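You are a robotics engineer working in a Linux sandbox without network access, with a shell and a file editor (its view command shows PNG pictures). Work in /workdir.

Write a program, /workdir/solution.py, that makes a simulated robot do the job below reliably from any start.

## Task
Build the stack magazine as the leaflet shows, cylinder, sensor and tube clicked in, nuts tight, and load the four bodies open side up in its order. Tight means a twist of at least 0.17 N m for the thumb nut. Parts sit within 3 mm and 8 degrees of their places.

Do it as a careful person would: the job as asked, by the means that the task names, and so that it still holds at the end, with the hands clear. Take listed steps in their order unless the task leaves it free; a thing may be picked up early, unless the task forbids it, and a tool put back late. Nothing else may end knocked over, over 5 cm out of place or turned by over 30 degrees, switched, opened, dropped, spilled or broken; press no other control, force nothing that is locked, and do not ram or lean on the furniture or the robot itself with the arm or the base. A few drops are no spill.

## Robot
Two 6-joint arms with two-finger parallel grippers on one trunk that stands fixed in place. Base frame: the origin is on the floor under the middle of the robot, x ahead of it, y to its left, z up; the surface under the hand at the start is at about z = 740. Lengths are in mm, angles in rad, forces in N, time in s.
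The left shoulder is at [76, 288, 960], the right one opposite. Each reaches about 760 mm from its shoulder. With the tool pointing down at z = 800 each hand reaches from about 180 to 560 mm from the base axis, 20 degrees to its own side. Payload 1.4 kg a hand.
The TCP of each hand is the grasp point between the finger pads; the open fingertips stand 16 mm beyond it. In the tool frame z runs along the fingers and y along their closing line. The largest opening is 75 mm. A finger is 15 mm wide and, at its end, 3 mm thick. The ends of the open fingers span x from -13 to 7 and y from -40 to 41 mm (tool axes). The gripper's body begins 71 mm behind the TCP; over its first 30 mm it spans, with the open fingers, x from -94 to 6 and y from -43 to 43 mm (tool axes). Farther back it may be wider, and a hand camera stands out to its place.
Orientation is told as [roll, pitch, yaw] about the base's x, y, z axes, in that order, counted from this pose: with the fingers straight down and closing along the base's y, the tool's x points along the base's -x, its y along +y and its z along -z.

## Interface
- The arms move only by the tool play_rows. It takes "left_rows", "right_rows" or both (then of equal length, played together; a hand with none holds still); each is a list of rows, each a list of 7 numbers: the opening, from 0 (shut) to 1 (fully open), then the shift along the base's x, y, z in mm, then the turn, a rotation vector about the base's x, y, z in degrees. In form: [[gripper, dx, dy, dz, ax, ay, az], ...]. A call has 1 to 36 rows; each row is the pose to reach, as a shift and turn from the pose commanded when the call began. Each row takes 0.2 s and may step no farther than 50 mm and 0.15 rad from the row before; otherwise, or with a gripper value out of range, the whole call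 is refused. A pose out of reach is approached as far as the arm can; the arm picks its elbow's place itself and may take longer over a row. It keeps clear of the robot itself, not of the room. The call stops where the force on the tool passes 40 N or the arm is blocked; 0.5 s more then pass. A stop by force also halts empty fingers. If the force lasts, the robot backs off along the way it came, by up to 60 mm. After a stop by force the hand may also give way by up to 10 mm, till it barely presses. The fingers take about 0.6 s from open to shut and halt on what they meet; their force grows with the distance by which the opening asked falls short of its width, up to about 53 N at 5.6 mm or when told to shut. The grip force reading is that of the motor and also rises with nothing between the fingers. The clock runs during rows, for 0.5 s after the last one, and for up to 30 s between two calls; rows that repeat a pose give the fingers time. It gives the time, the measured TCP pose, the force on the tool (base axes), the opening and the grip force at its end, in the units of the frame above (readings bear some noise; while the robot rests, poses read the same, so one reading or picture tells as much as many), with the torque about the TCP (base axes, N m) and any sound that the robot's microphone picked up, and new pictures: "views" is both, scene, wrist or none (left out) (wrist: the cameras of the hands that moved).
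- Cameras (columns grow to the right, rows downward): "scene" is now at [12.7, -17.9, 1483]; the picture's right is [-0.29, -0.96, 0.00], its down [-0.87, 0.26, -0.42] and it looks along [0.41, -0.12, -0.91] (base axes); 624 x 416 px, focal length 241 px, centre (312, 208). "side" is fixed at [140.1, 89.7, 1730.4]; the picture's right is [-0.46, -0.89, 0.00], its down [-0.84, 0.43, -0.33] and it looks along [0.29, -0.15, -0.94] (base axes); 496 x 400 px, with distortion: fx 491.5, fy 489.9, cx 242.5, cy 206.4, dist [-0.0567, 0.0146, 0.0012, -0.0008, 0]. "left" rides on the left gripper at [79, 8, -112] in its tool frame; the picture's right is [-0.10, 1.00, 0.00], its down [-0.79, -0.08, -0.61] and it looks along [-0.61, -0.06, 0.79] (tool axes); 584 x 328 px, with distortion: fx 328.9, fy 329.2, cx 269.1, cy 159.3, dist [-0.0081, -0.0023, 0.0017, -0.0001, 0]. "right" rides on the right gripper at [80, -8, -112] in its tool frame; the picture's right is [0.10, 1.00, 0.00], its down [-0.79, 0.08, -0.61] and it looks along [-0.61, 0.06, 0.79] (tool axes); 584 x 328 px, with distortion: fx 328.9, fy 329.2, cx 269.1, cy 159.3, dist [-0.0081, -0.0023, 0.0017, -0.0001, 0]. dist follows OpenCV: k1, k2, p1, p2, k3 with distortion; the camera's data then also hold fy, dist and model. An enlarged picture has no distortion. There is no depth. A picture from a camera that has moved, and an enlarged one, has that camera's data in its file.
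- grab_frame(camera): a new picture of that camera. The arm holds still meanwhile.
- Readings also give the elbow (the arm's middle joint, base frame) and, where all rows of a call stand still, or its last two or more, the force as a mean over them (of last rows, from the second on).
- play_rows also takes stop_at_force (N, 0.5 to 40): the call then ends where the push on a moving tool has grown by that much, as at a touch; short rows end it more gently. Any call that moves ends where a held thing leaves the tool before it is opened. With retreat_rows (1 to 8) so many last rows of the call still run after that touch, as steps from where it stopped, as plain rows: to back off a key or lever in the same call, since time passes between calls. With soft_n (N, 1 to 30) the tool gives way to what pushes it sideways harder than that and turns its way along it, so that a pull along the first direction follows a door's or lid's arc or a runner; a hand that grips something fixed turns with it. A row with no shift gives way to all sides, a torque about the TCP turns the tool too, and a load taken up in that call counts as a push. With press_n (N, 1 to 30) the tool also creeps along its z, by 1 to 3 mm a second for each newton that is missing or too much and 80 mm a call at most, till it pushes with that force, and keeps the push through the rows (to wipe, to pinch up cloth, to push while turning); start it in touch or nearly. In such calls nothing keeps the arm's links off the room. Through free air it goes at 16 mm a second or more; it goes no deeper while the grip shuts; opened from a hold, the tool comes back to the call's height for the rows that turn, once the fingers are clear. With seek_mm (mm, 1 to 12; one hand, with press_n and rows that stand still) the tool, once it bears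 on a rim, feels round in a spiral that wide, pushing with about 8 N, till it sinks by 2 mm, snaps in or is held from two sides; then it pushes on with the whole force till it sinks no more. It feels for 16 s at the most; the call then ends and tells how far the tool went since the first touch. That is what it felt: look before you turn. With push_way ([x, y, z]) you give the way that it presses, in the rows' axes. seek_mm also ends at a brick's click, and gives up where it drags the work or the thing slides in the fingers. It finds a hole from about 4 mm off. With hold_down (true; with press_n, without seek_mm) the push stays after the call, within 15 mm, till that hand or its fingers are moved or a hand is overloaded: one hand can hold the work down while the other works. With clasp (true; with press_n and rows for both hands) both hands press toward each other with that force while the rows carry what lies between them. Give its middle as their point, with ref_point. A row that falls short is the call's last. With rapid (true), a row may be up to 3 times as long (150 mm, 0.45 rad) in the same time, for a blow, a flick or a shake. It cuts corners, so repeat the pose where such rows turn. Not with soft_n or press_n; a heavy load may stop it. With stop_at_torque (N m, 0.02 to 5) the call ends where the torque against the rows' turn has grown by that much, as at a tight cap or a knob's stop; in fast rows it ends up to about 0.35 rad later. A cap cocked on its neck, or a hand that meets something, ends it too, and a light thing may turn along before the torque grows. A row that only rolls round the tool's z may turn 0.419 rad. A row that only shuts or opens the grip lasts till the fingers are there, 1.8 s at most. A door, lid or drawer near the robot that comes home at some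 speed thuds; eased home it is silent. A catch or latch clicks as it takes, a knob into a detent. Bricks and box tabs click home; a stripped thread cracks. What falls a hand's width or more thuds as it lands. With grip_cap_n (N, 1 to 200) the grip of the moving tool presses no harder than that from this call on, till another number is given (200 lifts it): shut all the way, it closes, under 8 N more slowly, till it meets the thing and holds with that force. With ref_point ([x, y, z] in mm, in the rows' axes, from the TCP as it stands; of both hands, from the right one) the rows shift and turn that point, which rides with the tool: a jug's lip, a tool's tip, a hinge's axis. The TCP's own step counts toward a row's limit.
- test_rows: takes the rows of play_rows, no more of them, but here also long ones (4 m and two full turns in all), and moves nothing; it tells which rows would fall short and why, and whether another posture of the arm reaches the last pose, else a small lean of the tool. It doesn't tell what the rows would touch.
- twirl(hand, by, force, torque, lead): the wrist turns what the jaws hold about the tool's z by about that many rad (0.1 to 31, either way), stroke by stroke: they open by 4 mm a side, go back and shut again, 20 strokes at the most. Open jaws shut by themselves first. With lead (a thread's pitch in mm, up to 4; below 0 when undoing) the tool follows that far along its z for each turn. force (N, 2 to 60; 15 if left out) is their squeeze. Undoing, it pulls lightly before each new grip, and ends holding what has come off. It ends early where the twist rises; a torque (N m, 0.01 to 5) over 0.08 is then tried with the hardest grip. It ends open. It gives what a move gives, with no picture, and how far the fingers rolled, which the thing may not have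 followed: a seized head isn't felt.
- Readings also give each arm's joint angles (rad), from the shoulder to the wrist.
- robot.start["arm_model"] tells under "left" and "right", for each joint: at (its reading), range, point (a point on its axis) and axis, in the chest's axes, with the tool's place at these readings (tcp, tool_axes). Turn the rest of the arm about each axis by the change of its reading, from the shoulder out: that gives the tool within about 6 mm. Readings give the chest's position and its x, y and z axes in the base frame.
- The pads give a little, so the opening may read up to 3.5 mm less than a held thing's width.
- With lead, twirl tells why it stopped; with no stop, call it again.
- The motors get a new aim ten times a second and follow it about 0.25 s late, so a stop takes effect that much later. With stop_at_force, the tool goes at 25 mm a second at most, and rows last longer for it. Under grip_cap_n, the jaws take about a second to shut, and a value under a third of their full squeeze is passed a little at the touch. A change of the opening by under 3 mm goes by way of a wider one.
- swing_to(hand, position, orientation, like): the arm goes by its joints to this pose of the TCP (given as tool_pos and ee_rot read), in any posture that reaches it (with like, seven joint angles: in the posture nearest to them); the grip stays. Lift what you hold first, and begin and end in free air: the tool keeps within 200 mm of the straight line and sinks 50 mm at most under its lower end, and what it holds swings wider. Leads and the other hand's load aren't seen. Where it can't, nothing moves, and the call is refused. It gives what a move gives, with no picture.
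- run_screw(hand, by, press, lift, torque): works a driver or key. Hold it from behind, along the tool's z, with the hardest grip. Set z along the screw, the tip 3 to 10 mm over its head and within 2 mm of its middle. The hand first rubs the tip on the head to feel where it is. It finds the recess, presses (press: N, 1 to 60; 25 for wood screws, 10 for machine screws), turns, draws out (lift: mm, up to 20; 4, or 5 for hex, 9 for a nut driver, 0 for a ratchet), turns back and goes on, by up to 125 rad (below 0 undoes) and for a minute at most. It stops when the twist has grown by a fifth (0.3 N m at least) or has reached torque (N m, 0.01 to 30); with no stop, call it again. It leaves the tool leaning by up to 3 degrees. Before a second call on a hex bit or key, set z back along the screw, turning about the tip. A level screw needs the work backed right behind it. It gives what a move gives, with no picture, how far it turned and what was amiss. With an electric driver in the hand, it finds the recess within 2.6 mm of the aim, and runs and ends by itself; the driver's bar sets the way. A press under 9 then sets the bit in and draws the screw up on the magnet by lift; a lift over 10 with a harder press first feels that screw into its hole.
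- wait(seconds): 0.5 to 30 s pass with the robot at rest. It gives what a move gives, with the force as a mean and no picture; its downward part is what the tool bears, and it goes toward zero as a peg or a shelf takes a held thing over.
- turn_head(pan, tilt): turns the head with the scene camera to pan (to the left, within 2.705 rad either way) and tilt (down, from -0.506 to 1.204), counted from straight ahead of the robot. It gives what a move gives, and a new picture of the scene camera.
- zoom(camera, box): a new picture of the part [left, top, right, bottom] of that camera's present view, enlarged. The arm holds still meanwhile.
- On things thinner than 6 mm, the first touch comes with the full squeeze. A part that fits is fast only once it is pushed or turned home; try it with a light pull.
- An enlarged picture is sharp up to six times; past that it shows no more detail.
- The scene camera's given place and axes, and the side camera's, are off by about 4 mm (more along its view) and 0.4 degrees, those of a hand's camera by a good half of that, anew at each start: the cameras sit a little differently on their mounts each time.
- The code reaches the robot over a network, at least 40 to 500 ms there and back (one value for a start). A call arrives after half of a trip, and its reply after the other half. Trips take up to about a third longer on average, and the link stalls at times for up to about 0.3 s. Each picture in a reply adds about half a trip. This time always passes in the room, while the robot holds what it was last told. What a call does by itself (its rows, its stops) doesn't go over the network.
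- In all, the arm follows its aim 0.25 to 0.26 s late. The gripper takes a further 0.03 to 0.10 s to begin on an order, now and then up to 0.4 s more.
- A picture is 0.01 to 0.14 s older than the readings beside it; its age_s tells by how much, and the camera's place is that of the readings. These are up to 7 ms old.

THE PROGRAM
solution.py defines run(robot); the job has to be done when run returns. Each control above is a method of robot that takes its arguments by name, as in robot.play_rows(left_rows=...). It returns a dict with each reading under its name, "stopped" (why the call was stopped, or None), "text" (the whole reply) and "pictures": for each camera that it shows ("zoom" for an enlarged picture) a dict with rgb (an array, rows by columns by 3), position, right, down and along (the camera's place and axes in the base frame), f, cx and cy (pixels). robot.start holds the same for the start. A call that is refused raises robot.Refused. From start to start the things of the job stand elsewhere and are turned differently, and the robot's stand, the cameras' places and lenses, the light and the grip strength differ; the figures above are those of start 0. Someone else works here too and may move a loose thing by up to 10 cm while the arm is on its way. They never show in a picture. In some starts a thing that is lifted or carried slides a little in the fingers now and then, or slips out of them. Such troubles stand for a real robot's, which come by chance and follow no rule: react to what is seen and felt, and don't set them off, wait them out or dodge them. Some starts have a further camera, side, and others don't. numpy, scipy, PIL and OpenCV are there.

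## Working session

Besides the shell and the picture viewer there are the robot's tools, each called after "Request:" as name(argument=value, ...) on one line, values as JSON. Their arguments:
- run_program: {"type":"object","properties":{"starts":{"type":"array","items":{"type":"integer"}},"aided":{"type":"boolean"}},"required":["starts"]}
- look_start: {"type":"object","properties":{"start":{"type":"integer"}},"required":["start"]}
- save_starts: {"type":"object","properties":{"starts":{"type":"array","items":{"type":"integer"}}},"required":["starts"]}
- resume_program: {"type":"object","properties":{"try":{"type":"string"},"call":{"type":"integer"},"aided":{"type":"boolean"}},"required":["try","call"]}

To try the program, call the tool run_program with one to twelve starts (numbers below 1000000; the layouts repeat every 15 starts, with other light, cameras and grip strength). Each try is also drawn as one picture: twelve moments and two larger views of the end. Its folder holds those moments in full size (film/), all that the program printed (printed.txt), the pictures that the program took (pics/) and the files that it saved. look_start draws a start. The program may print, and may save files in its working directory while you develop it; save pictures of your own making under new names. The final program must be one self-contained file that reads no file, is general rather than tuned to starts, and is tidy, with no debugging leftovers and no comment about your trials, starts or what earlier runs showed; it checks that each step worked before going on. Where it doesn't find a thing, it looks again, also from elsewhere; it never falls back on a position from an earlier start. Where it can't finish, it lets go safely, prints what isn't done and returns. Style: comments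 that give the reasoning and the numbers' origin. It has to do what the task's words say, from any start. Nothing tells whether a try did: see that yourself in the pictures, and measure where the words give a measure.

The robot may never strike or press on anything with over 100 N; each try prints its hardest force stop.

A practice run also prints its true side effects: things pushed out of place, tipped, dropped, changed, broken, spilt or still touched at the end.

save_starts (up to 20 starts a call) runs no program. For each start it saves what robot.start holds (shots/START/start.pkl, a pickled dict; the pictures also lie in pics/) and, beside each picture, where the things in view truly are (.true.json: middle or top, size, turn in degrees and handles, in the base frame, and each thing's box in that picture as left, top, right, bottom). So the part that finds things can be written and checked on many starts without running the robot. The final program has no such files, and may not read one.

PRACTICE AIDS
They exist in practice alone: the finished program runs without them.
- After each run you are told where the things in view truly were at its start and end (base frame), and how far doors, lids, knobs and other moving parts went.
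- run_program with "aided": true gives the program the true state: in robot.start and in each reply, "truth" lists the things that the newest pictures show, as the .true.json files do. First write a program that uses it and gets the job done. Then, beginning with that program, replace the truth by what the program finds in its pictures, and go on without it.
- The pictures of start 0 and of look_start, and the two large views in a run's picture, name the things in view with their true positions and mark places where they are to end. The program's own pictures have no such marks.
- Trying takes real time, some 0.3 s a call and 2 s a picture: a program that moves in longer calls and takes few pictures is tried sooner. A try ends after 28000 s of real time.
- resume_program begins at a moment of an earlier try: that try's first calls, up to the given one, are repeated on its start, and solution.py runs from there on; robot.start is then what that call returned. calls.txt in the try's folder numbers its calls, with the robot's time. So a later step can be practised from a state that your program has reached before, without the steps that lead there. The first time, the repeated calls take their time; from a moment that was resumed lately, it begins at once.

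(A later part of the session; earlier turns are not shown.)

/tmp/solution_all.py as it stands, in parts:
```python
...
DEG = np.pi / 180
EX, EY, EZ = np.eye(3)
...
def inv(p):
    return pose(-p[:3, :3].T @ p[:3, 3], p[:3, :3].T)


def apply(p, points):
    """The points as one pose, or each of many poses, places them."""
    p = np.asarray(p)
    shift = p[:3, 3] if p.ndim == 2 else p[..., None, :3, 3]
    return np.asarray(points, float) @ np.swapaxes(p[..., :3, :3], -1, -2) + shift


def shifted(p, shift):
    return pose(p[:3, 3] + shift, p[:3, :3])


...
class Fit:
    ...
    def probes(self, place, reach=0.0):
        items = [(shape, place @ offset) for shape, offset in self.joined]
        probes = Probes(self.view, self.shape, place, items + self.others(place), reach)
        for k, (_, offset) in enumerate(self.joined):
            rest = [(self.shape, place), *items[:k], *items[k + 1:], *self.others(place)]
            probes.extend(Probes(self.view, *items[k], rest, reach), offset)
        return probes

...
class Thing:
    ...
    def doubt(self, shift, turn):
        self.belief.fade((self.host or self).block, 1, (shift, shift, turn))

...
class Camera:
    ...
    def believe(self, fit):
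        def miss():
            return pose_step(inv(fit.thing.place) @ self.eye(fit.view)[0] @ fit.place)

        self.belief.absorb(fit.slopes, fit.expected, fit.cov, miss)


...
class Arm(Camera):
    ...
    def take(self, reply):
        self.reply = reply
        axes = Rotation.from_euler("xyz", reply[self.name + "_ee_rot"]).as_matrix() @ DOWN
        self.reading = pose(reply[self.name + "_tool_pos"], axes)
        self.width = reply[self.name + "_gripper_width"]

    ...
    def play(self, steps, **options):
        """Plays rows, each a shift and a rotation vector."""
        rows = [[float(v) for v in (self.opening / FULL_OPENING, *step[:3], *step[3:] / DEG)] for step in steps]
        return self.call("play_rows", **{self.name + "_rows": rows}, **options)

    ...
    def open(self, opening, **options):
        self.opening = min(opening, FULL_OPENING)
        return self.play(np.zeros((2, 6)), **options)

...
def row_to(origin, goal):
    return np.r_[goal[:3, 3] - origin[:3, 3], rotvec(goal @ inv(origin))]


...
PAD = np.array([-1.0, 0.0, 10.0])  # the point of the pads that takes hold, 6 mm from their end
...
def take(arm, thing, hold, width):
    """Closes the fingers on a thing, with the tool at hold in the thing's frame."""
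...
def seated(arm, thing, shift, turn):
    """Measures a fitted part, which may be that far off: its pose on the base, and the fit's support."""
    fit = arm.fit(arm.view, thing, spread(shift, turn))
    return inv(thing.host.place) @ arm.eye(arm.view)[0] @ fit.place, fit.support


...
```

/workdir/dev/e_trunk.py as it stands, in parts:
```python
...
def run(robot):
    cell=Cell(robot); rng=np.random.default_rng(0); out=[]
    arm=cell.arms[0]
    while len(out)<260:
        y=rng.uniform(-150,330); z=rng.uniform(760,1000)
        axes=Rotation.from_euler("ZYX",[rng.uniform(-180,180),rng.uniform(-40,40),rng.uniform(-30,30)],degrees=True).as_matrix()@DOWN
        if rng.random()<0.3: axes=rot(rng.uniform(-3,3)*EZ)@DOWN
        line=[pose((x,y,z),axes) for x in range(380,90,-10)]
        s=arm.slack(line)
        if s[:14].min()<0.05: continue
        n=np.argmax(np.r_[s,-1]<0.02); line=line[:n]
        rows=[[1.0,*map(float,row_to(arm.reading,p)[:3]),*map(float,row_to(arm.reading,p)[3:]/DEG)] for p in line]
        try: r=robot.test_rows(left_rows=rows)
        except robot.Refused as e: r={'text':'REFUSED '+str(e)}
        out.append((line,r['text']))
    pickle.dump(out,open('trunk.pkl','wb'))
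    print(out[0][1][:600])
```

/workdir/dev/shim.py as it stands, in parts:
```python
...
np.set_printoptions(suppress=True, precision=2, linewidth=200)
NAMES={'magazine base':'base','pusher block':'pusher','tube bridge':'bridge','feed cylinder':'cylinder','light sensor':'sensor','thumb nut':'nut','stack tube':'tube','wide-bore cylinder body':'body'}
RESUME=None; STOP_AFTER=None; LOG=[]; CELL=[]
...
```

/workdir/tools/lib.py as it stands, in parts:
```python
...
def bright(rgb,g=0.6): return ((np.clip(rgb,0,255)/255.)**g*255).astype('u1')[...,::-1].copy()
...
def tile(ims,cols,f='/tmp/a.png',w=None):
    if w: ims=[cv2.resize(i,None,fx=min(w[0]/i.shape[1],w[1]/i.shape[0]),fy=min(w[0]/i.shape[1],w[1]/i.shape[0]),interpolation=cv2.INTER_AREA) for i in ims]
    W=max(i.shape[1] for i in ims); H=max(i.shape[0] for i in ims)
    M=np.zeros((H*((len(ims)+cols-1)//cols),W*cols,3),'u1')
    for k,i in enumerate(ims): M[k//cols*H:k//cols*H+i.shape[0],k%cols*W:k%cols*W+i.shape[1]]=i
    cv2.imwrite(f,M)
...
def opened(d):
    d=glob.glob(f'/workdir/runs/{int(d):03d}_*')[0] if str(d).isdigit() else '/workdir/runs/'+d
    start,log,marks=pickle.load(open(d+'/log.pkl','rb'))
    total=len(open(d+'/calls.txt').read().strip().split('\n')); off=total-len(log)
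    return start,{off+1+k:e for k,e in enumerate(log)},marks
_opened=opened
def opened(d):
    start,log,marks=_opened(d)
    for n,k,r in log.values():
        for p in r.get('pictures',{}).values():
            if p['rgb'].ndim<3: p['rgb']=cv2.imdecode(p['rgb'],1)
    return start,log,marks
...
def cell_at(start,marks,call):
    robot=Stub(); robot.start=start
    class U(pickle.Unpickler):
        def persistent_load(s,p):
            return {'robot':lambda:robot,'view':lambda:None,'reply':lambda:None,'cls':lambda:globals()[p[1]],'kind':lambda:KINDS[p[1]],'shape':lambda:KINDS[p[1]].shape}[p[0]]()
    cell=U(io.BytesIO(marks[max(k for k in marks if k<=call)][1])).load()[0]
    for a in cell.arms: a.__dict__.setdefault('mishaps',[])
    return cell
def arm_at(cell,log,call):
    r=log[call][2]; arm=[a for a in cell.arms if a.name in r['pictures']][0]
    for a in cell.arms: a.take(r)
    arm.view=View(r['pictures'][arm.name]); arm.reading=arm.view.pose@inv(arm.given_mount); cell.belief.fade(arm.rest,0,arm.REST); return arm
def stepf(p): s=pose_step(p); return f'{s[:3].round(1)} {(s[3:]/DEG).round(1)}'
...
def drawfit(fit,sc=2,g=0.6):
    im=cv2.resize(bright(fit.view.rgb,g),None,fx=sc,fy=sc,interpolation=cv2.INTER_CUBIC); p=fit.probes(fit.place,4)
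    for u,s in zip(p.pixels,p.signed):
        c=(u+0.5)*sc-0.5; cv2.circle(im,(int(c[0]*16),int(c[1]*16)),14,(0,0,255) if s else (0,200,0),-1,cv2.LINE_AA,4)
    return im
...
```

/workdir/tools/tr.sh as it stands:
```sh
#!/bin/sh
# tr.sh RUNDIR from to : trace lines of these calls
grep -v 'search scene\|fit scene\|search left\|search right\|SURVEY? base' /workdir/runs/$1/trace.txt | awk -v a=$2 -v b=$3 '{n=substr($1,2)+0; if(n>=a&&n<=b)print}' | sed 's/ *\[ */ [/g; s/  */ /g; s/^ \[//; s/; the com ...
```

```bash
cd /workdir && export OMP_NUM_THREADS=1; cat > /tmp/t1.py <<'E'
exec(open('/workdir/tools/lib.py').read())
start,log,marks=opened('032_start51')
cell=cell_at(start,marks,238); base=cell.base; ims=[]
nut=cell.seats[4].part; cell.arms[1].held=None
for c in range(239,306):
    if 'right' not in log[c][2].get('pictures',{}): continue
    arm=arm_at(cell,log,c); base.doubt(0.5,0.3*DEG)
    fit=arm.fit(arm.view,base); arm.believe(fit)
    p,s=seated(arm,nut,(0.2,0.2,2),0.5*DEG); nut.seat=shifted(nut.seat,(p-nut.seat)[2,3]*EZ)
    T=[q['centre'] for q in log[c][2].get('truth',[]) if q['name'] in('thumb nut',)][0]
    print(c,round(fit.support,2),len(fit.probes(fit.place)),stepf(inv(fit.guess)@fit.place),np.sqrt(np.diag(fit.cov))[:3],'nut',p[:3,3].round(1),round(s,2),T)
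    if c in (292,298,299,305): ims.append(drawfit(fit,1.5))
tile(ims,2)
E
python3 /tmp/t1.py
```

```text
241 0.85 279 [0.2 0.4 0.5] [-0.   0.1  0.4] [0.19 0.22 0.3 ] nut [-45.2  57.8  57.6] 0.83 [427.0, -19.0, 804.0]
242 0.82 313 [0.4 0.3 0.1] [0.  0.  0.3] [0.2  0.18 0.31] nut [-45.2  57.8  56.9] 0.83 [427.0, -19.0, 804.0]
247 0.85 276 [-0.5  0.9  0.5] [0.  0.  0.1] [0.2  0.21 0.32] nut [-45.1  57.9  56.7] 0.72 [427.0, -19.0, 803.0]
252 0.81 272 [-0.4  0.3  0.1] [0.1 0.  0.1] [0.2  0.19 0.32] nut [-45.1  57.9  56.2] 0.81 [427.0, -19.0, 803.0]
257 0.81 280 [-0.9  0.1  0.3] [-0.1 -0.  -0.4] [0.21 0.19 0.31] nut [-45.   58.   55.9] 0.69 [427.0, -19.0, 803.0]
262 0.8 280 [-0.3  0.8  0.5] [-0.1 -0.  -0.6] [0.22 0.19 0.32] nut [-45.   57.9  55.5] 0.67 [428.0, -18.0, 802.0]
267 0.78 287 [0.1 0.2 0.2] [-0.1  0.  -0.2] [0.21 0.18 0.31] nut [-45.   57.9  55.1] 0.65 [428.0, -18.0, 802.0]
272 0.82 285 [-0.5  0.4  0.3] [-0.1 -0.  -0.1] [0.2  0.19 0.3 ] nut [-45.   57.9  54.6] 0.69 [428.0, -17.0, 801.0]
277 0.84 293 [-0.3  0.7  0.4] [-0.1 -0.  -0.1] [0.2  0.18 0.29] nut [-45.   58.   53.9] 0.61 [428.0, -17.0, 801.0]
282 0.84 294 [-0.1  0.4  0.5] [-0.1 -0.  -0. ] [0.2  0.18 0.28] nut [-45.   58.   53.2] 0.75 [428.0, -17.0, 800.0]
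287 0.86 287 [0.2 0.5 0.4] [-0.1 -0.  -0. ] [0.19 0.16 0.27] nut [-45.   57.9  52.6] 0.75 [428.0, -17.0, 800.0]
292 0.83 287 [0.4 1.7 0.4] [0.  0.  0.1] [0.19 0.18 0.3 ] nut [-45.1  57.8  52.2] 0.75 [429.0, -16.0, 799.0]
298 0.83 274 [0.6 1.7 0.5] [-0.  -0.  -0.3] [0.19 0.16 0.29] nut [-45.   57.9  51.2] 0.76 [430.0, -15.0, 799.0]
299 0.81 323 [ 1.5 -0.5  0.1] [-0.  -0.1 -0.3] [0.18 0.15 0.26] nut [-45.1  57.8  50.8] 0.75 [430.0, -15.0, 799.0]
305 0.17 302 [-0.5  0.5  0.1] [-0.   0.  -0.2] [0.34 0.39 0.53] nut [-45.   58.   50.7] 0.02 [437.0, -5.0, 798.0]
```

View /tmp/a.png

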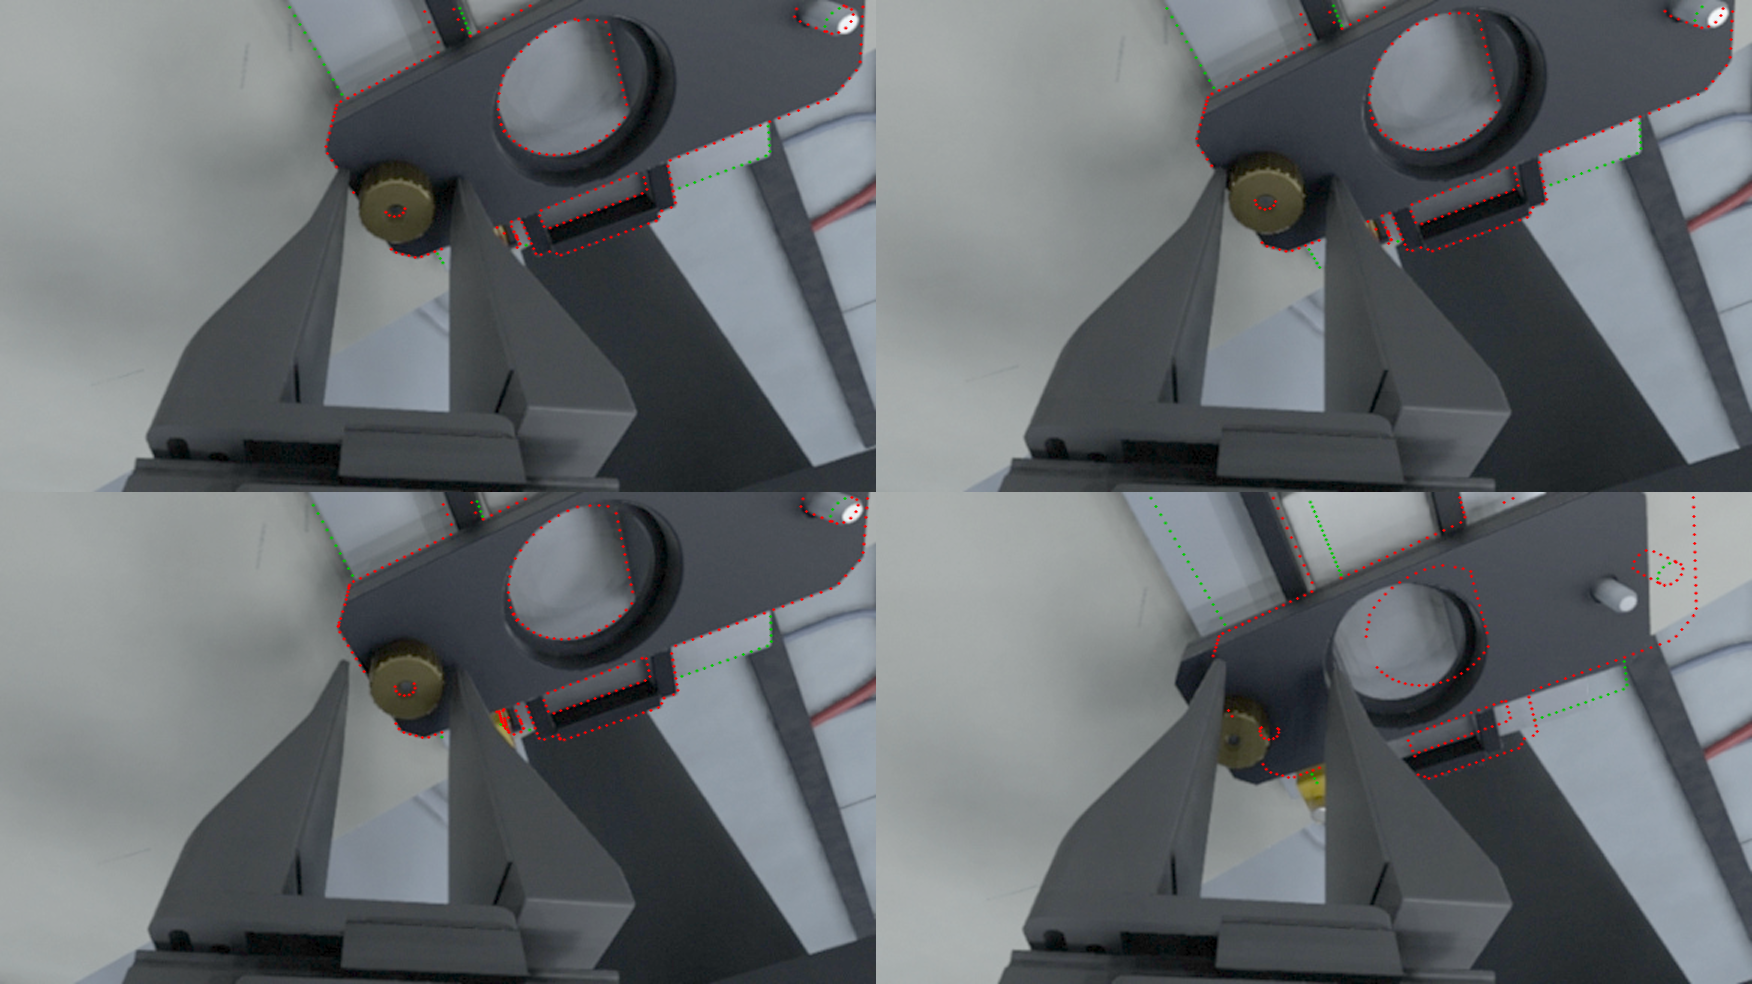

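```bash
cd /workdir && export OMP_NUM_THREADS=1; cat > /tmp/t1.py <<'E'
exec(open('/workdir/tools/lib.py').read())
start,log,marks=_opened('032_start51')
cell=cell_at(start,marks,238); arm=cell.arms[1]
for c in range(287,306):
    n,k,r=log[c]; rows=np.array(k['right_rows']); arm.take(log[c-1][2]); o=arm.reading; arm.take(r)
    print(c,len(rows),'row',rows[-1][1:].round(1),'went',(row_to(o,arm.reading)*[1,1,1,57.3,57.3,57.3]).round(1),'at',arm.reading[:3,3],'pad',apply(arm.tool,PAD).round(1),r['right_joint angles'][1:4:2], [x for x in r if 'reach' in x])
print(log[301][2]['text'][:1200])
E
python3 /tmp/t1.py
```

```text
287 5 row [-1.   1.5 -1.1 -0.1  1.4 22.4] went [-1.1  1.7 -1.7 -0.3  1.4 22.6] at [434.  -10.5 812.3] pad [420.5 -13.1 801.9] [0.927, 1.159] []
288 2 row [0. 0. 0. 0. 0. 0.] went [0.8 0.2 0.7 0.  0.  0. ] at [434.8 -10.3 813. ] pad [421.3 -12.9 802.6] [0.929, 1.154] []
289 23 row [  -7.1   -7.7   -3.    -0.   -10.4 -171.1] went [  -6.2   -7.8   -3.4    0.8  -11.1 -171. ] at [428.6 -18.1 809.6] pad [424.6 -13.8 801.7] [1.012, 0.993] []
290 2 row [0. 0. 0. 0. 0. 0.] went [-1.1  0.   0.   0.1  0.5 -0. ] at [427.5 -18.1 809.6] pad [423.5 -13.7 801.6] [1.014, 0.993] []
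291 21 row [  9.    5.5   4.3   0.    8.5 149. ] went [  9.3   5.1   4.4   0.    8.6 148.8] at [436.8 -13.  814. ] pad [422.3 -13.9 802.6] [1.005, 1.007] []
292 5 row [-1.   1.5 -1.1 -0.1  1.4 22.4] went [-1.6  1.7 -1.8 -0.3  1.4 22.1] at [435.2 -11.3 812.2] pad [421.7 -13.8 801.9] [0.925, 1.162] []
293 2 row [0. 0. 0. 0. 0. 0.] went [ 0.7  0.6 -0.3  0.3 -0.   0.4] at [435.9 -10.7 811.9] pad [422.5 -13.2 801.6] [0.925, 1.164] []
294 23 row [  -9.    -5.7   -2.7   -0.   -10.4 -171. ] went [  -6.6   -6.2   -2.9    0.8  -10.7 -170.6] at [429.3 -16.9 809. ] pad [425.3 -12.6 800.9] [1.025, 0.974] []
295 9 row [ -1.5   0.4  -1.2  -0.1  -1.2 -20. ] went [ -1.5   0.6  -1.5   0.1  -1.2 -20.3] at [427.8 -16.3 807.5] pad [425.2 -13.3 800.6] [0.946, 1.124] []
296 2 row [0. 0. 0. 0. 0. 0.] went [-1.6 -0.7  0.9  0.1  0.2 -0. ] at [426.2 -17.  808.4] pad [423.6 -14.  801.6] [0.942, 1.129] []
297 21 row [ 10.6   3.4   6.3  -0.1   8.7 145.9] went [  9.5   3.8   6.6  -0.3   8.9 145.8] at [435.7 -13.2 815. ] pad [421.1 -12.2 802.8] [1.093, 0.838] []
298 8 row [-1.1  3.2 -1.9 -0.3  2.7 45.2] went [-2.1  3.1 -1.7 -0.4  2.8 44.8] at [433.6 -10.1 813.3] pad [420.2 -12.6 803. ] [0.92, 1.168] []
299 15 row [3.  2.  0.4 0.2 0.3 0.4] went [3.8 2.  2.8 0.4 0.1 0.4] at [437.4  -8.1 816.1] pad [424.  -10.6 805.8] [0.929, 1.138] []
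300 2 row [0. 0. 0. 0. 0. 0.] went [-0.9 -0.3 -0.9 -0.2  0.2  0.4] at [436.5  -8.4 815.2] pad [423.1 -11.  804.9] [0.929, 1.143] []
301 23 row [  -6.8   -8.8   -2.7    0.   -10.4 -171.1] went [   4.5    0.3   -1.5    3.9   -7.6 -171.6] at [441.   -8.1 813.7] pad [437.3  -3.8 806.4] [1.031, 0.939] []
302 9 row [  0.6  -3.5  -1.1  -0.1  -1.1 -20. ] went [ -5.   -3.1  -3.5  -0.1   1.  -19.9] at [436.  -11.2 810.2] pad [433.5  -8.2 803.7] [0.963, 1.082] []
303 2 row [0. 0. 0. 0. 0. 0.] went [-2.1 -5.5  0.4 -0.8  0.7 -0.3] at [433.9 -16.7 810.6] pad [431.3 -13.8 803.8] [0.96, 1.089] []
304 21 row [  4.5   3.8   4.2  -0.5   7.8 145.9] went [  3.8  -2.7   5.1  -2.2   7.3 146.1] at [437.7 -19.4 815.7] pad [423.3 -18.4 803.7] [1.044, 0.925] []
305 8 row [-1.1  3.2 -1.9 -0.3  2.7 45.2] went [ 8.6 -0.8  1.2 -3.   1.2 44.4] at [446.3 -20.2 816.9] pad [433.4 -23.1 806.5] [0.895, 1.208] []
t: 883.7
left_tool_pos: [232.2, 311.7, 982.3]
left_ee_rot: [0.03, -0.002, -0.015]
left_wrist_force: [-1.0, 0.0, -1.0]
left_moment: [0.0, 0.0, -0.02]
left_gripper_width: 64.1
left_gripper_force: 0.0
left_joint angles: [-0.03, -0.216, 0.0, 2.009, 1.346, 1.6, -0.045]
left_elbow: [25.1, 301.4, 1218.2]
right_tool_pos: [441.0, -8.1, 813.7]
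right_ee_rot: [-0.004, -0.045, -0.485]
right_wrist_force: [-6.2, -1.5, 0.5]
right_moment: [0.12, -0.2, 0.01]
right_gripper_width: 19.9
right_gripper_force: 60.0
right_joint angles: [0.588, 1.031, 0.0, 0.939, 1.154, 1.613, 1.073]
right_elbow: [267.0, -164.1, 1097.3]
right joints allow a turn about the tool's z of: [0.873, -3.142]
chest position: [0.1, -0.0, 960.0]
chest axes: [[1.0, 0.0, 0.0], [0.0, 1.0, 0.0], [0.0, 0.0, 1.0]]
head pan, tilt: [0.199, 0.902]
```

```bash
cd /workdir && for s in 45 46 48 51 52 55 56 57; do echo "== $s"; grep 'TROUBLE\|~ .*stop\|~ .*thud\|~ .*left the' runs/032_start$s/trace.txt | grep -v "stack\|no free way" | sed 's/  */ /g' | cut -c1-150 | head -12; done; tools/tr.sh 032_start56 60 135 130 | head -50
```

```text
== 45
[20 96s] !!!!! TROUBLE the cylinder isn't where it was expected < bring_base relocate new take sight
[90 352s] !!!!! TROUBLE the sensor's window can't be made out < run work fill new find_window
== 46
[32 133s] !!!!! TROUBLE the left arm was held up (short of its goal) < work bring_base drag follow play_poses
[84 293s] ~ stopped in row 4 (left hand): the held thing left the tool; the commanded pose is now the measured one
[84 293s] !!!!! TROUBLE the left arm was held up (stopped in row 4 (left hand): the held thing left the tool; the commanded pose is now the measured o
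[99 331s] !!!!! TROUBLE the sensor's window can't be made out < run work fill new find_window
== 48
[73 274s] ~ stopped in row 5 (left hand): the held thing left the tool; the commanded pose is now the measured one
[73 274s] !!!!! TROUBLE the left arm was held up (stopped in row 5 (left hand): the held thing left the tool; the commanded pose is now the measured o
== 51
[174 522s] !!!!! TROUBLE the right arm was held up (short of its goal) < work fill leave follow play_poses
[189 553s] !!!!! TROUBLE the sensor's window can't be made out < run work fill new find_window
== 52
[60 232s] !!!!! TROUBLE the cylinder isn't where it was expected < work fill new take sight
[237 796s] !!!!! TROUBLE the nut doesn't lie in the fingers as it should < run work fill insert check_grip
[290 967s] !!!!! TROUBLE the nut doesn't lie in the fingers as it should < run work fill insert check_grip
[308 1001s] !!!!! TROUBLE the nut is out of reach < run work fill new plan_step
[463 1467s] !!!!! TROUBLE the tube doesn't go in < run run work fill insert
[559 1786s] !!!!! TROUBLE the right arm was held up (short of its goal) < relocate put travel follow play_poses
[561 1790s] !!!!! TROUBLE the right arm was held up (short of its goal) < new set_aside travel follow play_poses
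[563 1794s] !!!!! TROUBLE the right arm was held up (short of its goal) < new set_aside travel follow play_poses
[565 1798s] !!!!! TROUBLE the right arm was held up (short of its goal) < new set_aside travel follow play_poses
[567 1802s] !!!!! TROUBLE the right arm was held up (short of its goal) < new set_aside travel follow play_poses
[569 1805s] !!!!! TROUBLE the right arm was held up (short of its goal) < new set_aside travel follow play_poses
[571 1809s] !!!!! TROUBLE the right arm was held up (short of its goal) < new set_aside travel follow play_poses
== 55
[86 311s] ~ stopped in row 4 (right hand): the held thing left the tool; the commanded pose is now the measured one
[86 311s] !!!!! TROUBLE the right arm was held up (stopped in row 4 (right hand): the held thing left the tool; the commanded pose is now the measured
[471 1201s] !!!!! TROUBLE the nut doesn't get tight < run run work new tighten
== 56
[33 123s] ~ stopped in row 8 (left hand): the held thing left the tool; the commanded pose is now the measured one
[33 123s] !!!!! TROUBLE the left arm was held up (stopped in row 8 (left hand): the held thing left the tool; the commanded pose is now the measured o
[72 260s] ~ stopped in row 15 (left hand): the force on the tool passed its limit at 41 N (the readings are from after the stop); the commanded pose i
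[72 260s] !!!!! TROUBLE the left arm was held up (stopped in row 15 (left hand): the force on the tool passed its limit at 41 N (the readings are from
[164 524s] ~ stopped in row 4 (left hand): the held thing left the tool; the commanded pose is now the measured one
[164 524s] !!!!! TROUBLE the left arm was held up (stopped in row 4 (left hand): the held thing left the tool; the commanded pose is now the measured 
[205 649s] !!!!! TROUBLE the nut isn't where it was expected < work fill new take sight
[317 1005s] ~ stopped in row 1 (right hand): the held thing left the tool; the commanded pose is now the measured one
[317 1005s] !!!!! TROUBLE the right arm was held up (stopped in row 1 (right hand): the held thing left the tool; the commanded pose is now the measur
== 57
[457 1128s] !!!!! TROUBLE the nut doesn't get tight < run run work new tighten
[552 1378s] !!!!! TROUBLE the tube doesn't go in < run run work fill insert
[571 1414s] !!!!! TROUBLE the tube isn't where it was expected < fill relocate new take sight
[586 1442s] !!!!! TROUBLE the tube isn't where it was expected < fill relocate new take sight
[601 1470s] !!!!! TROUBLE the tube isn't where it was expected < fill relocate new take sight
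[616 1496s] !!!!! TROUBLE the tube isn't where it was expected < fill relocate new take sight
[631 1525s] !!!!! TROUBLE the tube isn't where it was expected < fill relocate new take sight
62 223s] took purple body in 6 w 38.6 gf 50.5
65 234s] held purple body d1 sup 0.83 [0.1 0. -0.2] [-0. -0.2 0. ] w 38.6
68 241s] -- drag base:l lean 0/0 w16 cost 11.6 from [579. 115.] to [440. 131.] 40 base [578.8 115.2 740. ] yaw 88.9 tilt 0.0 TRUE 
70 252s] fit left base sup 0.61 innov [-0.3 6. -0.9] [0.4 -0.1 -0.3]
72 260s] ~ stopped in row 15 (left hand): the force on the tool passed its limit at 41 N (the readings are from after the stop)
72 260s] !!!!! TROUBLE the left arm was held up (stopped in row 15 (left hand): the force on the tool passed its limit at 41 N (th
85 270s] -- drag base:l lean 15/15 w16 cost 11.8 from [579. 114.] to [440. 130.] 40 base [579.4 114.2 740. ] yaw 88.9 tilt 0.0 TRU
88 302s] took base in 3 w 15.5 gf 49.6
92 313s] fit left base sup 0.94 innov [13.4 6.9 0.5] [0.1 0. 18.7]
92 313s] -- drag base:l lean 0/0 w16 cost 10.6 from [511. 129.] to [436. 139.] 45 base [511.5 129.3 740. ] yaw 73.2 tilt 0.0 TRUE 
95 325s] took base in 3 w 15.5 gf 49.8
99 335s] fit left base sup 0.86 innov [1.6 -8.8 0.5] [0.1 -0.1 -1.4]
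99 335s] -- drag None base [443. 134.5 740. ] yaw 44.1 tilt 0.0 TRUE [437.0, 131.0] z [740.0, 803.0] yaw 44.0 tilt 0
99 335s] ===== pusher:l lean 0/0 w33 cost 0.3 from [347. 270.] to [445. 136.] 44
102 347s] took pusher in 3 w 31.8 gf 50.2
104 350s] held pusher d1 sup 0.98 [-0.2 0.1 0. ] [-0.1 -0.1 -0. ] w 31.8
105 355s] lined in 1 [0.1 0.1 0.8] [0.1 -0.1 0.1]
107 361s] at [-0.1 0.4 -0.6] [0. -0.2 0.1] F [-0.8, 1.1, 7.9]
110 368s] seated [-2.1 0.7 0.2] [1. -0.4 0.1] 0.99 TRUE [438.0, 132.0] z [752.0, 774.0] yaw 44.0 tilt 0
110 368s] ===== cylinder:l lean 20/20 w22 cost 1.6 from [622. 370.] to [489. 180.] 44
115 385s] took cylinder in 5 w 21.2 gf 49.6
117 390s] held cylinder d1 sup 0.93 [-0.5 -0.1 -0.3] [0. -0. 0.1] w 21.2
120 404s] lined in 3 [-0. 0.4 -0.5] [0.3 0.1 0.1]
122 410s] at [0.1 -0.3 5.8] [-0.1 0.5 0. ] F [-0.6, 0.3, 7.0]
123 412s] at [0.6 -0.4 6.1] [-0.1 -0.1 0. ] F [-2.7, 0.5, 0.0]
125 414s] held cylinder d1 sup 0.95 [-0.1 -0. -0. ] [0. 0.3 -0. ] w 21.2
126 420s] lined in 1 [0.1 0.1 1.7] [-0.1 0.3 0.2]
128 426s] at [0.8 -0.5 6.1] [-0.1 0.1 -0.3] F [-0.5, -0.3, 6.9]
129 428s] at [0.6 -0. 6.5] [-0.1 -0.2 -0.2] F [2.6, -0.4, -0.3]
131 430s] held cylinder d1 sup 0.92 [-0. 0. 0.] [0. 0.1 -0.1] w 21.2
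133 440s] lined in 2 [-0.2 -0.2 -0.6] [-0.3 -0. -0.1]
135 446s] at [0.7 -0.7 6.2] [-0.3 0.2 -0.2] F [-1.9, 0.9, 8.9]
```

```bash
cd /workdir && export OMP_NUM_THREADS=1; cat > /tmp/t1.py <<'E'
exec(open('/workdir/tools/lib.py').read())
def calls(run,a,b,names):
  start,log,marks=_opened(run); print(run)
  for c in range(a,b):
    n,k,r=log[c]
    if n!='play_rows': continue
    h='left' if 'left_rows' in k else 'right'
    T=[(q['centre'],q['yaw'],q['tilt']) for q in r.get('truth',[]) if q['name'] in names]
    print(c,h[0],len(k[h+'_rows']),np.round(k[h+'_rows'][-1][1:4],1),r[h+'_tool_pos'],r[h+'_gripper_width'],r[h+'_wrist_force'],(r['stopped'] or '')[:18],r.get('heard',''),str(T).replace('.0',''))
calls('032_start56',69,75,['magazine base'])
calls('032_start51',168,177,['pusher block','feed cylinder'])
calls('032_start48',69,75,['feed cylinder'])
calls('032_start56',31,36,['tube bridge'])
calls('032_start56',162,167,['light sensor'])
calls('032_start56',313,320,['thumb nut'])
calls('032_start46',83,87,['light sensor'])
calls('032_start55',85,89,['light sensor'])
ims=[]
for run,cs in (('032_start56',(69,70,71,72)),('032_start51',(172,174)),('032_start52',(236,237,290))):
  start,log,marks=opened(run)
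  for c in cs:
    for p in log[c][2]['pictures'].values():
      im=bright(p['rgb'],0.7); cv2.putText(im,f'{run} {c}',(5,15),0,0.5,(0,0,255),1); ims.append(im)
tile(ims,3)
E
python3 /tmp/t1.py; tools/tr.sh 032_start52 230 310 130 | grep -v 'nut h'
```

```text
032_start56
69 r 11 [-153.3   18.   180.7] [197.2, -414.9, 977.2] 47.7 [1.2, 0.5, 0.5]   [([576, 112, 771], 89, 0)]
70 l 18 [ 292.7 -238.3 -150.8] [517.5, 70.8, 832.8] 29.9 [0.0, -0.8, 0.4]   [([576, 112, 771], 89, 0)]
71 l 9 [ -5.6   0.1 -61.1] [508.9, 72.7, 787.7] 29.7 [-3.3, 5.8, 26.1]   [([576, 112, 771], 89, 0)]
72 l 15 [  4.5  -2.9 -16.8] [510.1, 72.2, 791.0] 29.9 [2.8, 0.6, 14.0] stopped in row 15   [([576, 112, 771], 89, 0)]
73 l 2 [0. 0. 0.] [507.1, 72.3, 781.6] 38.8 [-2.8, 2.1, 0.8]   [([576, 112, 771], 89, 0)]
74 l 7 [ 0.1 -0.  50.4] [506.5, 73.3, 830.2] 38.8 [1.9, -0.4, -0.3]   [([575, 112, 771], 89, 0)]
032_start51
168 r 7 [-0.1 -0.3 -7. ] [505.1, -95.2, 786.8] 21.1 [0.4, 0.8, 0.6]   [([464, -87, 763], -11, 0), ([522, -97, 779], -11, 0)]
169 r 10 [0. 0. 0.] [504.8, -95.4, 781.3] 21.1 [2.4, 0.7, 7.5]   [([464, -86, 763], -11, 0), ([523, -98, 774], -12, 0)]
170 r 10 [0. 0. 0.] [504.6, -95.6, 780.6] 21.1 [2.3, 1.2, 12.1]   [([464, -86, 763], -11, 0), ([523, -98, 774], -12, 0)]
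171 r 10 [0. 0. 0.] [504.3, -95.6, 778.7] 21.1 [-4.3, -2.2, 19.7]   [([464, -86, 763], -11, 0), ([523, -98, 774], -12, 0)]
172 r 10 [0. 0. 0.] [501.9, -96.8, 775.9] 21.1 [-1.6, -0.5, 29.1]  snap [([464, -86, 763], -11, 0), ([523, -98, 774], -11, 0)]
173 r 2 [0. 0. 0.] [503.2, -94.2, 775.6] 30.0 [-0.5, 1.3, 28.8]   [([464, -86, 763], -11, 0), ([523, -98, 774], -12, 0)]
174 r 7 [-0.3 -0.1 45.2] [504.3, -93.7, 799.3] 30.2 [0.6, 1.3, -1.7]   [([464, -86, 763], -11, 0), ([523, -98, 774], -11, 0)]
175 r 2 [0. 0. 0.] [505.1, -93.9, 800.7] 39.1 [-1.2, 0.3, -0.4]   [([464, -86, 763], -11, 0), ([523, -98, 774], -11, 0)]
176 r 7 [-0.3 -0.2 50.3] [505.4, -94.3, 849.4] 39.1 [0.8, 1.5, -0.6]   [([464, -86, 763], -11, 0), ([523, -98, 774], -11, 0)]
032_start48
69 l 7 [ 0.   0.3 -6.4] [466.3, -23.9, 793.9] 21.4 [-0.2, -0.7, 3.9]   [([485, -36, 780], -47, 1)]
70 l 10 [0. 0. 0.] [465.8, -23.0, 791.6] 21.4 [-2.5, 2.3, 5.5]   [([485, -35, 779], -47, 1)]
71 l 10 [0. 0. 0.] [465.3, -23.0, 786.0] 21.3 [-4.9, 4.8, 14.2]  snap [([485, -34, 774], -47, 0)]
72 l 2 [0. 0. 0.] [466.6, -24.3, 781.5] 30.8 [-3.1, 0.7, 4.3]   [([485, -34, 774], -47, 0)]
73 l 7 [ 0.1 -0.1 45.3] [467.3, -23.9, 804.2] 30.2 [0.8, 0.1, 0.9] stopped in row 5 (  [([485, -34, 774], -47, 0)]
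74 l 2 [0. 0. 0.] [468.2, -24.0, 803.9] 39.2 [-3.4, 1.3, 1.0]   [([485, -34, 774], -47, 0)]
032_start56
31 l 15 [-0.4  0.5 -2. ] [422.9, 272.4, 769.1] 46.7 [0.0, -0.3, 0.2]   [([390, 387, 747], 100, 0)]
32 l 2 [0. 0. 0.] [422.6, 272.5, 768.7] 31.9 [-0.9, -0.3, 3.1]   [([390, 387, 747], 100, 0)]
33 l 28 [-72.4   1.5  19.6] [394.8, 267.1, 785.7] 0.0 [-1.3, -0.9, 0.7] stopped in row 8 (  [([390, 387, 747], 100, 0)]
34 l 2 [0. 0. 0.] [396.1, 267.0, 785.6] 9.9 [-0.8, -1.2, 0.0]   [([390, 387, 747], 100, 0)]
35 l 7 [ 0.5 -0.  49.6] [395.7, 267.5, 834.3] 9.9 [-0.8, 0.5, -1.1]   [([390, 387, 747], 100, 0)]
032_start56
162 l 10 [0. 0. 0.] [468.0, 164.9, 780.2] 21.2 [-2.6, 1.5, 7.3]  snap [([561, 282, 761], -176, 0)]
163 l 2 [0. 0. 0.] [468.0, 164.7, 778.1] 31.0 [-0.6, -0.1, 2.0]   [([561, 282, 761], -176, 0)]
164 l 7 [ 0.2 -0.1 45.1] [467.5, 164.8, 789.3] 30.3 [-0.2, 0.3, -0.3] stopped in row 4 (  [([561, 282, 761], -176, 0)]
165 l 2 [0. 0. 0.] [467.5, 165.0, 789.4] 39.0 [0.6, 0.9, -0.3]   [([561, 282, 761], -176, 0)]
166 l 7 [ 0.2 -0.1 50.2] [467.2, 164.7, 837.2] 39.0 [0.3, -0.2, -1.4]   [([561, 282, 761], -176, 0)]
032_start56
313 r 2 [0. 0. 0.] [608.5, -93.6, 769.3] 20.4 [4.0, 1.9, 1.5]   [([363, 142, 798], 14, 0), ([614, -104, 746], 93, 1)]
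314 r 28 [-236.8 -153.6   37.4] [370.7, -247.6, 805.6] 20.4 [-3.6, 1.3, 0.4]   [([363, 142, 798], 14, 0), ([371, -242, 790], 160, 1)]
315 r 3 [ -0.   -0.  -29.8] [371.3, -247.5, 775.9] 0.1 [-0.7, 0.5, 1.4]   [([363, 142, 798], 14, 0), ([370, -239, 746], 172, 0)]
317 r 10 [  2.3   5.2 -11. ] [371.3, -247.4, 776.0] 0.1 [0.2, -0.4, 0.9] stopped in row 1 (  [([363, 142, 798], 14, 0), ([370, -239, 746], 172, 0)]
318 r 2 [0. 0. 0.] [371.3, -247.2, 776.0] 10.2 [0.6, -0.3, 0.6]   [([363, 142, 798], 14, 0), ([370, -239, 746], 172, 0)]
319 r 7 [ 0.   0.  50.5] [371.5, -247.5, 825.9] 10.2 [-0.1, -0.7, -0.8]   [([363, 142, 798], 14, 0), ([370, -239, 746], 172, 0)]
032_start46
83 l 2 [0. 0. 0.] [425.8, 187.3, 781.2] 31.0 [-1.1, 1.5, 2.7]   [([395, 391, 761], 20, 0)]
84 l 7 [-0.1  0.  45.4] [425.8, 188.0, 791.2] 29.1 [1.0, 0.5, -0.4] stopped in row 4 (  [([395, 391, 761], 20, 0)]
85 l 2 [0. 0. 0.] [425.8, 187.8, 791.2] 37.6 [0.2, 0.9, 0.8]   [([395, 391, 761], 20, 0)]
86 l 7 [-0.1  0.  50.4] [425.6, 188.0, 839.9] 37.6 [1.0, -0.2, -1.2]   [([395, 391, 761], 20, 0)]
032_start55
85 r 2 [0. 0. 0.] [485.3, -40.5, 784.2] 30.9 [-0.2, -0.2, 1.1]   [([464, 239, 761], -150, 0)]
86 r 7 [-0.1 -0.1 45.3] [484.7, -40.6, 794.8] 33.0 [-6.4, -4.1, 0.4] stopped in row 4 (  [([464, 239, 761], -150, 0)]
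87 r 2 [0. 0. 0.] [484.9, -40.4, 794.9] 42.0 [1.2, 0.9, -0.3]   [([464, 239, 761], -150, 0)]
88 r 7 [-0.2 -0.1 50.4] [484.5, -40.4, 843.8] 42.0 [-0.5, -0.2, -0.4]   [([464, 239, 761], -150, 0)]
232 786s] lined in 4 [-0.1 0.9 4.2] [0.1 -0.1 -0.2]
234 792s] at [0.4 0.6 12.4] [0.1 -0.2 -0. ] F [-2.9, -1.3, 6.2]
237 796s] held nut d1 sup 0.33 [0.1 0. 0. ] [-0. 0.2 -0. ] w 20.8
237 796s] held nut d5 sup 0.44 [4. -0.4 -6.5] [0.3 -0.4 0.2] w 20.8
237 796s] !!!!! TROUBLE the nut doesn't lie in the fingers as it should < run work fill insert check_grip
238 799s] set aside nut
255 834s] inspect nut LOST [568.3 -360.5 740. ] yaw -14.4 tilt 0.0 TRUE [566.0, -365.0] z [740.0, 752.0] yaw 115.0 tilt 0
264 875s] ===== nut:r lean 0/0 w22 cost 0.4 from [576. -364.] to [312. -4.] -168
265 883s] fit right nut sup 0.63 innov [-9.5 1.7 -0.2] [-0. 0. -2.2]
266 886s] fit right nut sup 0.47 innov [-1.1 0.8 0.2] [-0. 0. -0.1]
267 890s] fit right nut sup 0.58 innov [-0.7 -0.5 -0.1] [-0. 0. -0.]
268 891s] took nut in 4 w 20.5 gf 51.2
271 899s] held nut d1 sup 0.51 [0.3 -0.1 0.3] [0. 0.2 0. ] w 20.5
275 919s] lined in 4 [-0.2 0.5 0.1] [0. -0.1 -0. ]
277 925s] at [-2. 0.3 2.2] [-0.4 0.4 -0.1] F [-0.9, -0.7, 5.7]
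278 930s] at [-2. 0.3 2.2] [-0.3 1. -0.2] F [-2.2, -3.2, 12.2]
281 935s] held nut d1 sup 0.51 [0.3 -0.1 0.3] [0. 0.1 0. ] w 20.5
281 935s] held nut d5 sup 0.60 [-3.9 0.1 4.9] [-0.2 2.1 -0. ] w 20.5
284 951s] lined in 3 [0.4 0.5 -0.2] [-0.1 -0. -0.1]
286 957s] at [-2. 0.3 2.3] [-0.3 0.8 -0.2] F [-4.0, -3.9, 7.6]
287 961s] at [-2. 0.3 2.2] [-0.3 1.1 -0.3] F [0.6, -0.6, 13.2]
290 967s] held nut d1 sup 0.21 [-0.9 -0. -0.7] [-0. -0.8 0. ] w 20.3
290 967s] held nut d5 sup 0.21 [-0.7 -0.4 -0.9] [0.3 -2.1 0. ] w 20.3
290 967s] !!!!! TROUBLE the nut doesn't lie in the fingers as it should < run work fill insert check_grip
291 969s] set aside nut
308 1001s] fit left nut sup 0.26 innov [0.4 3.8 0. ] [-0. -0. -0.1]
308 1001s] fit left nut sup 0.49 innov [-0. -0.9 2.7] [-2.7 -0. 0. ]
308 1001s] inspect nut [278.1 118.7 750.8] yaw 130.7 tilt 90.0 TRUE [283.0, 116.0] z [740.0, 752.0] yaw -39.0 tilt 0
308 1001s] SURVEY? nut [278.1 118.7 750.8] yaw 130.7 tilt 90.0 TRUE [283.0, 116.0] z [740.0, 752.0] yaw -39.0 tilt 0
308 1001s] !!!!! TROUBLE the nut is out of reach < run work fill new plan_step
```

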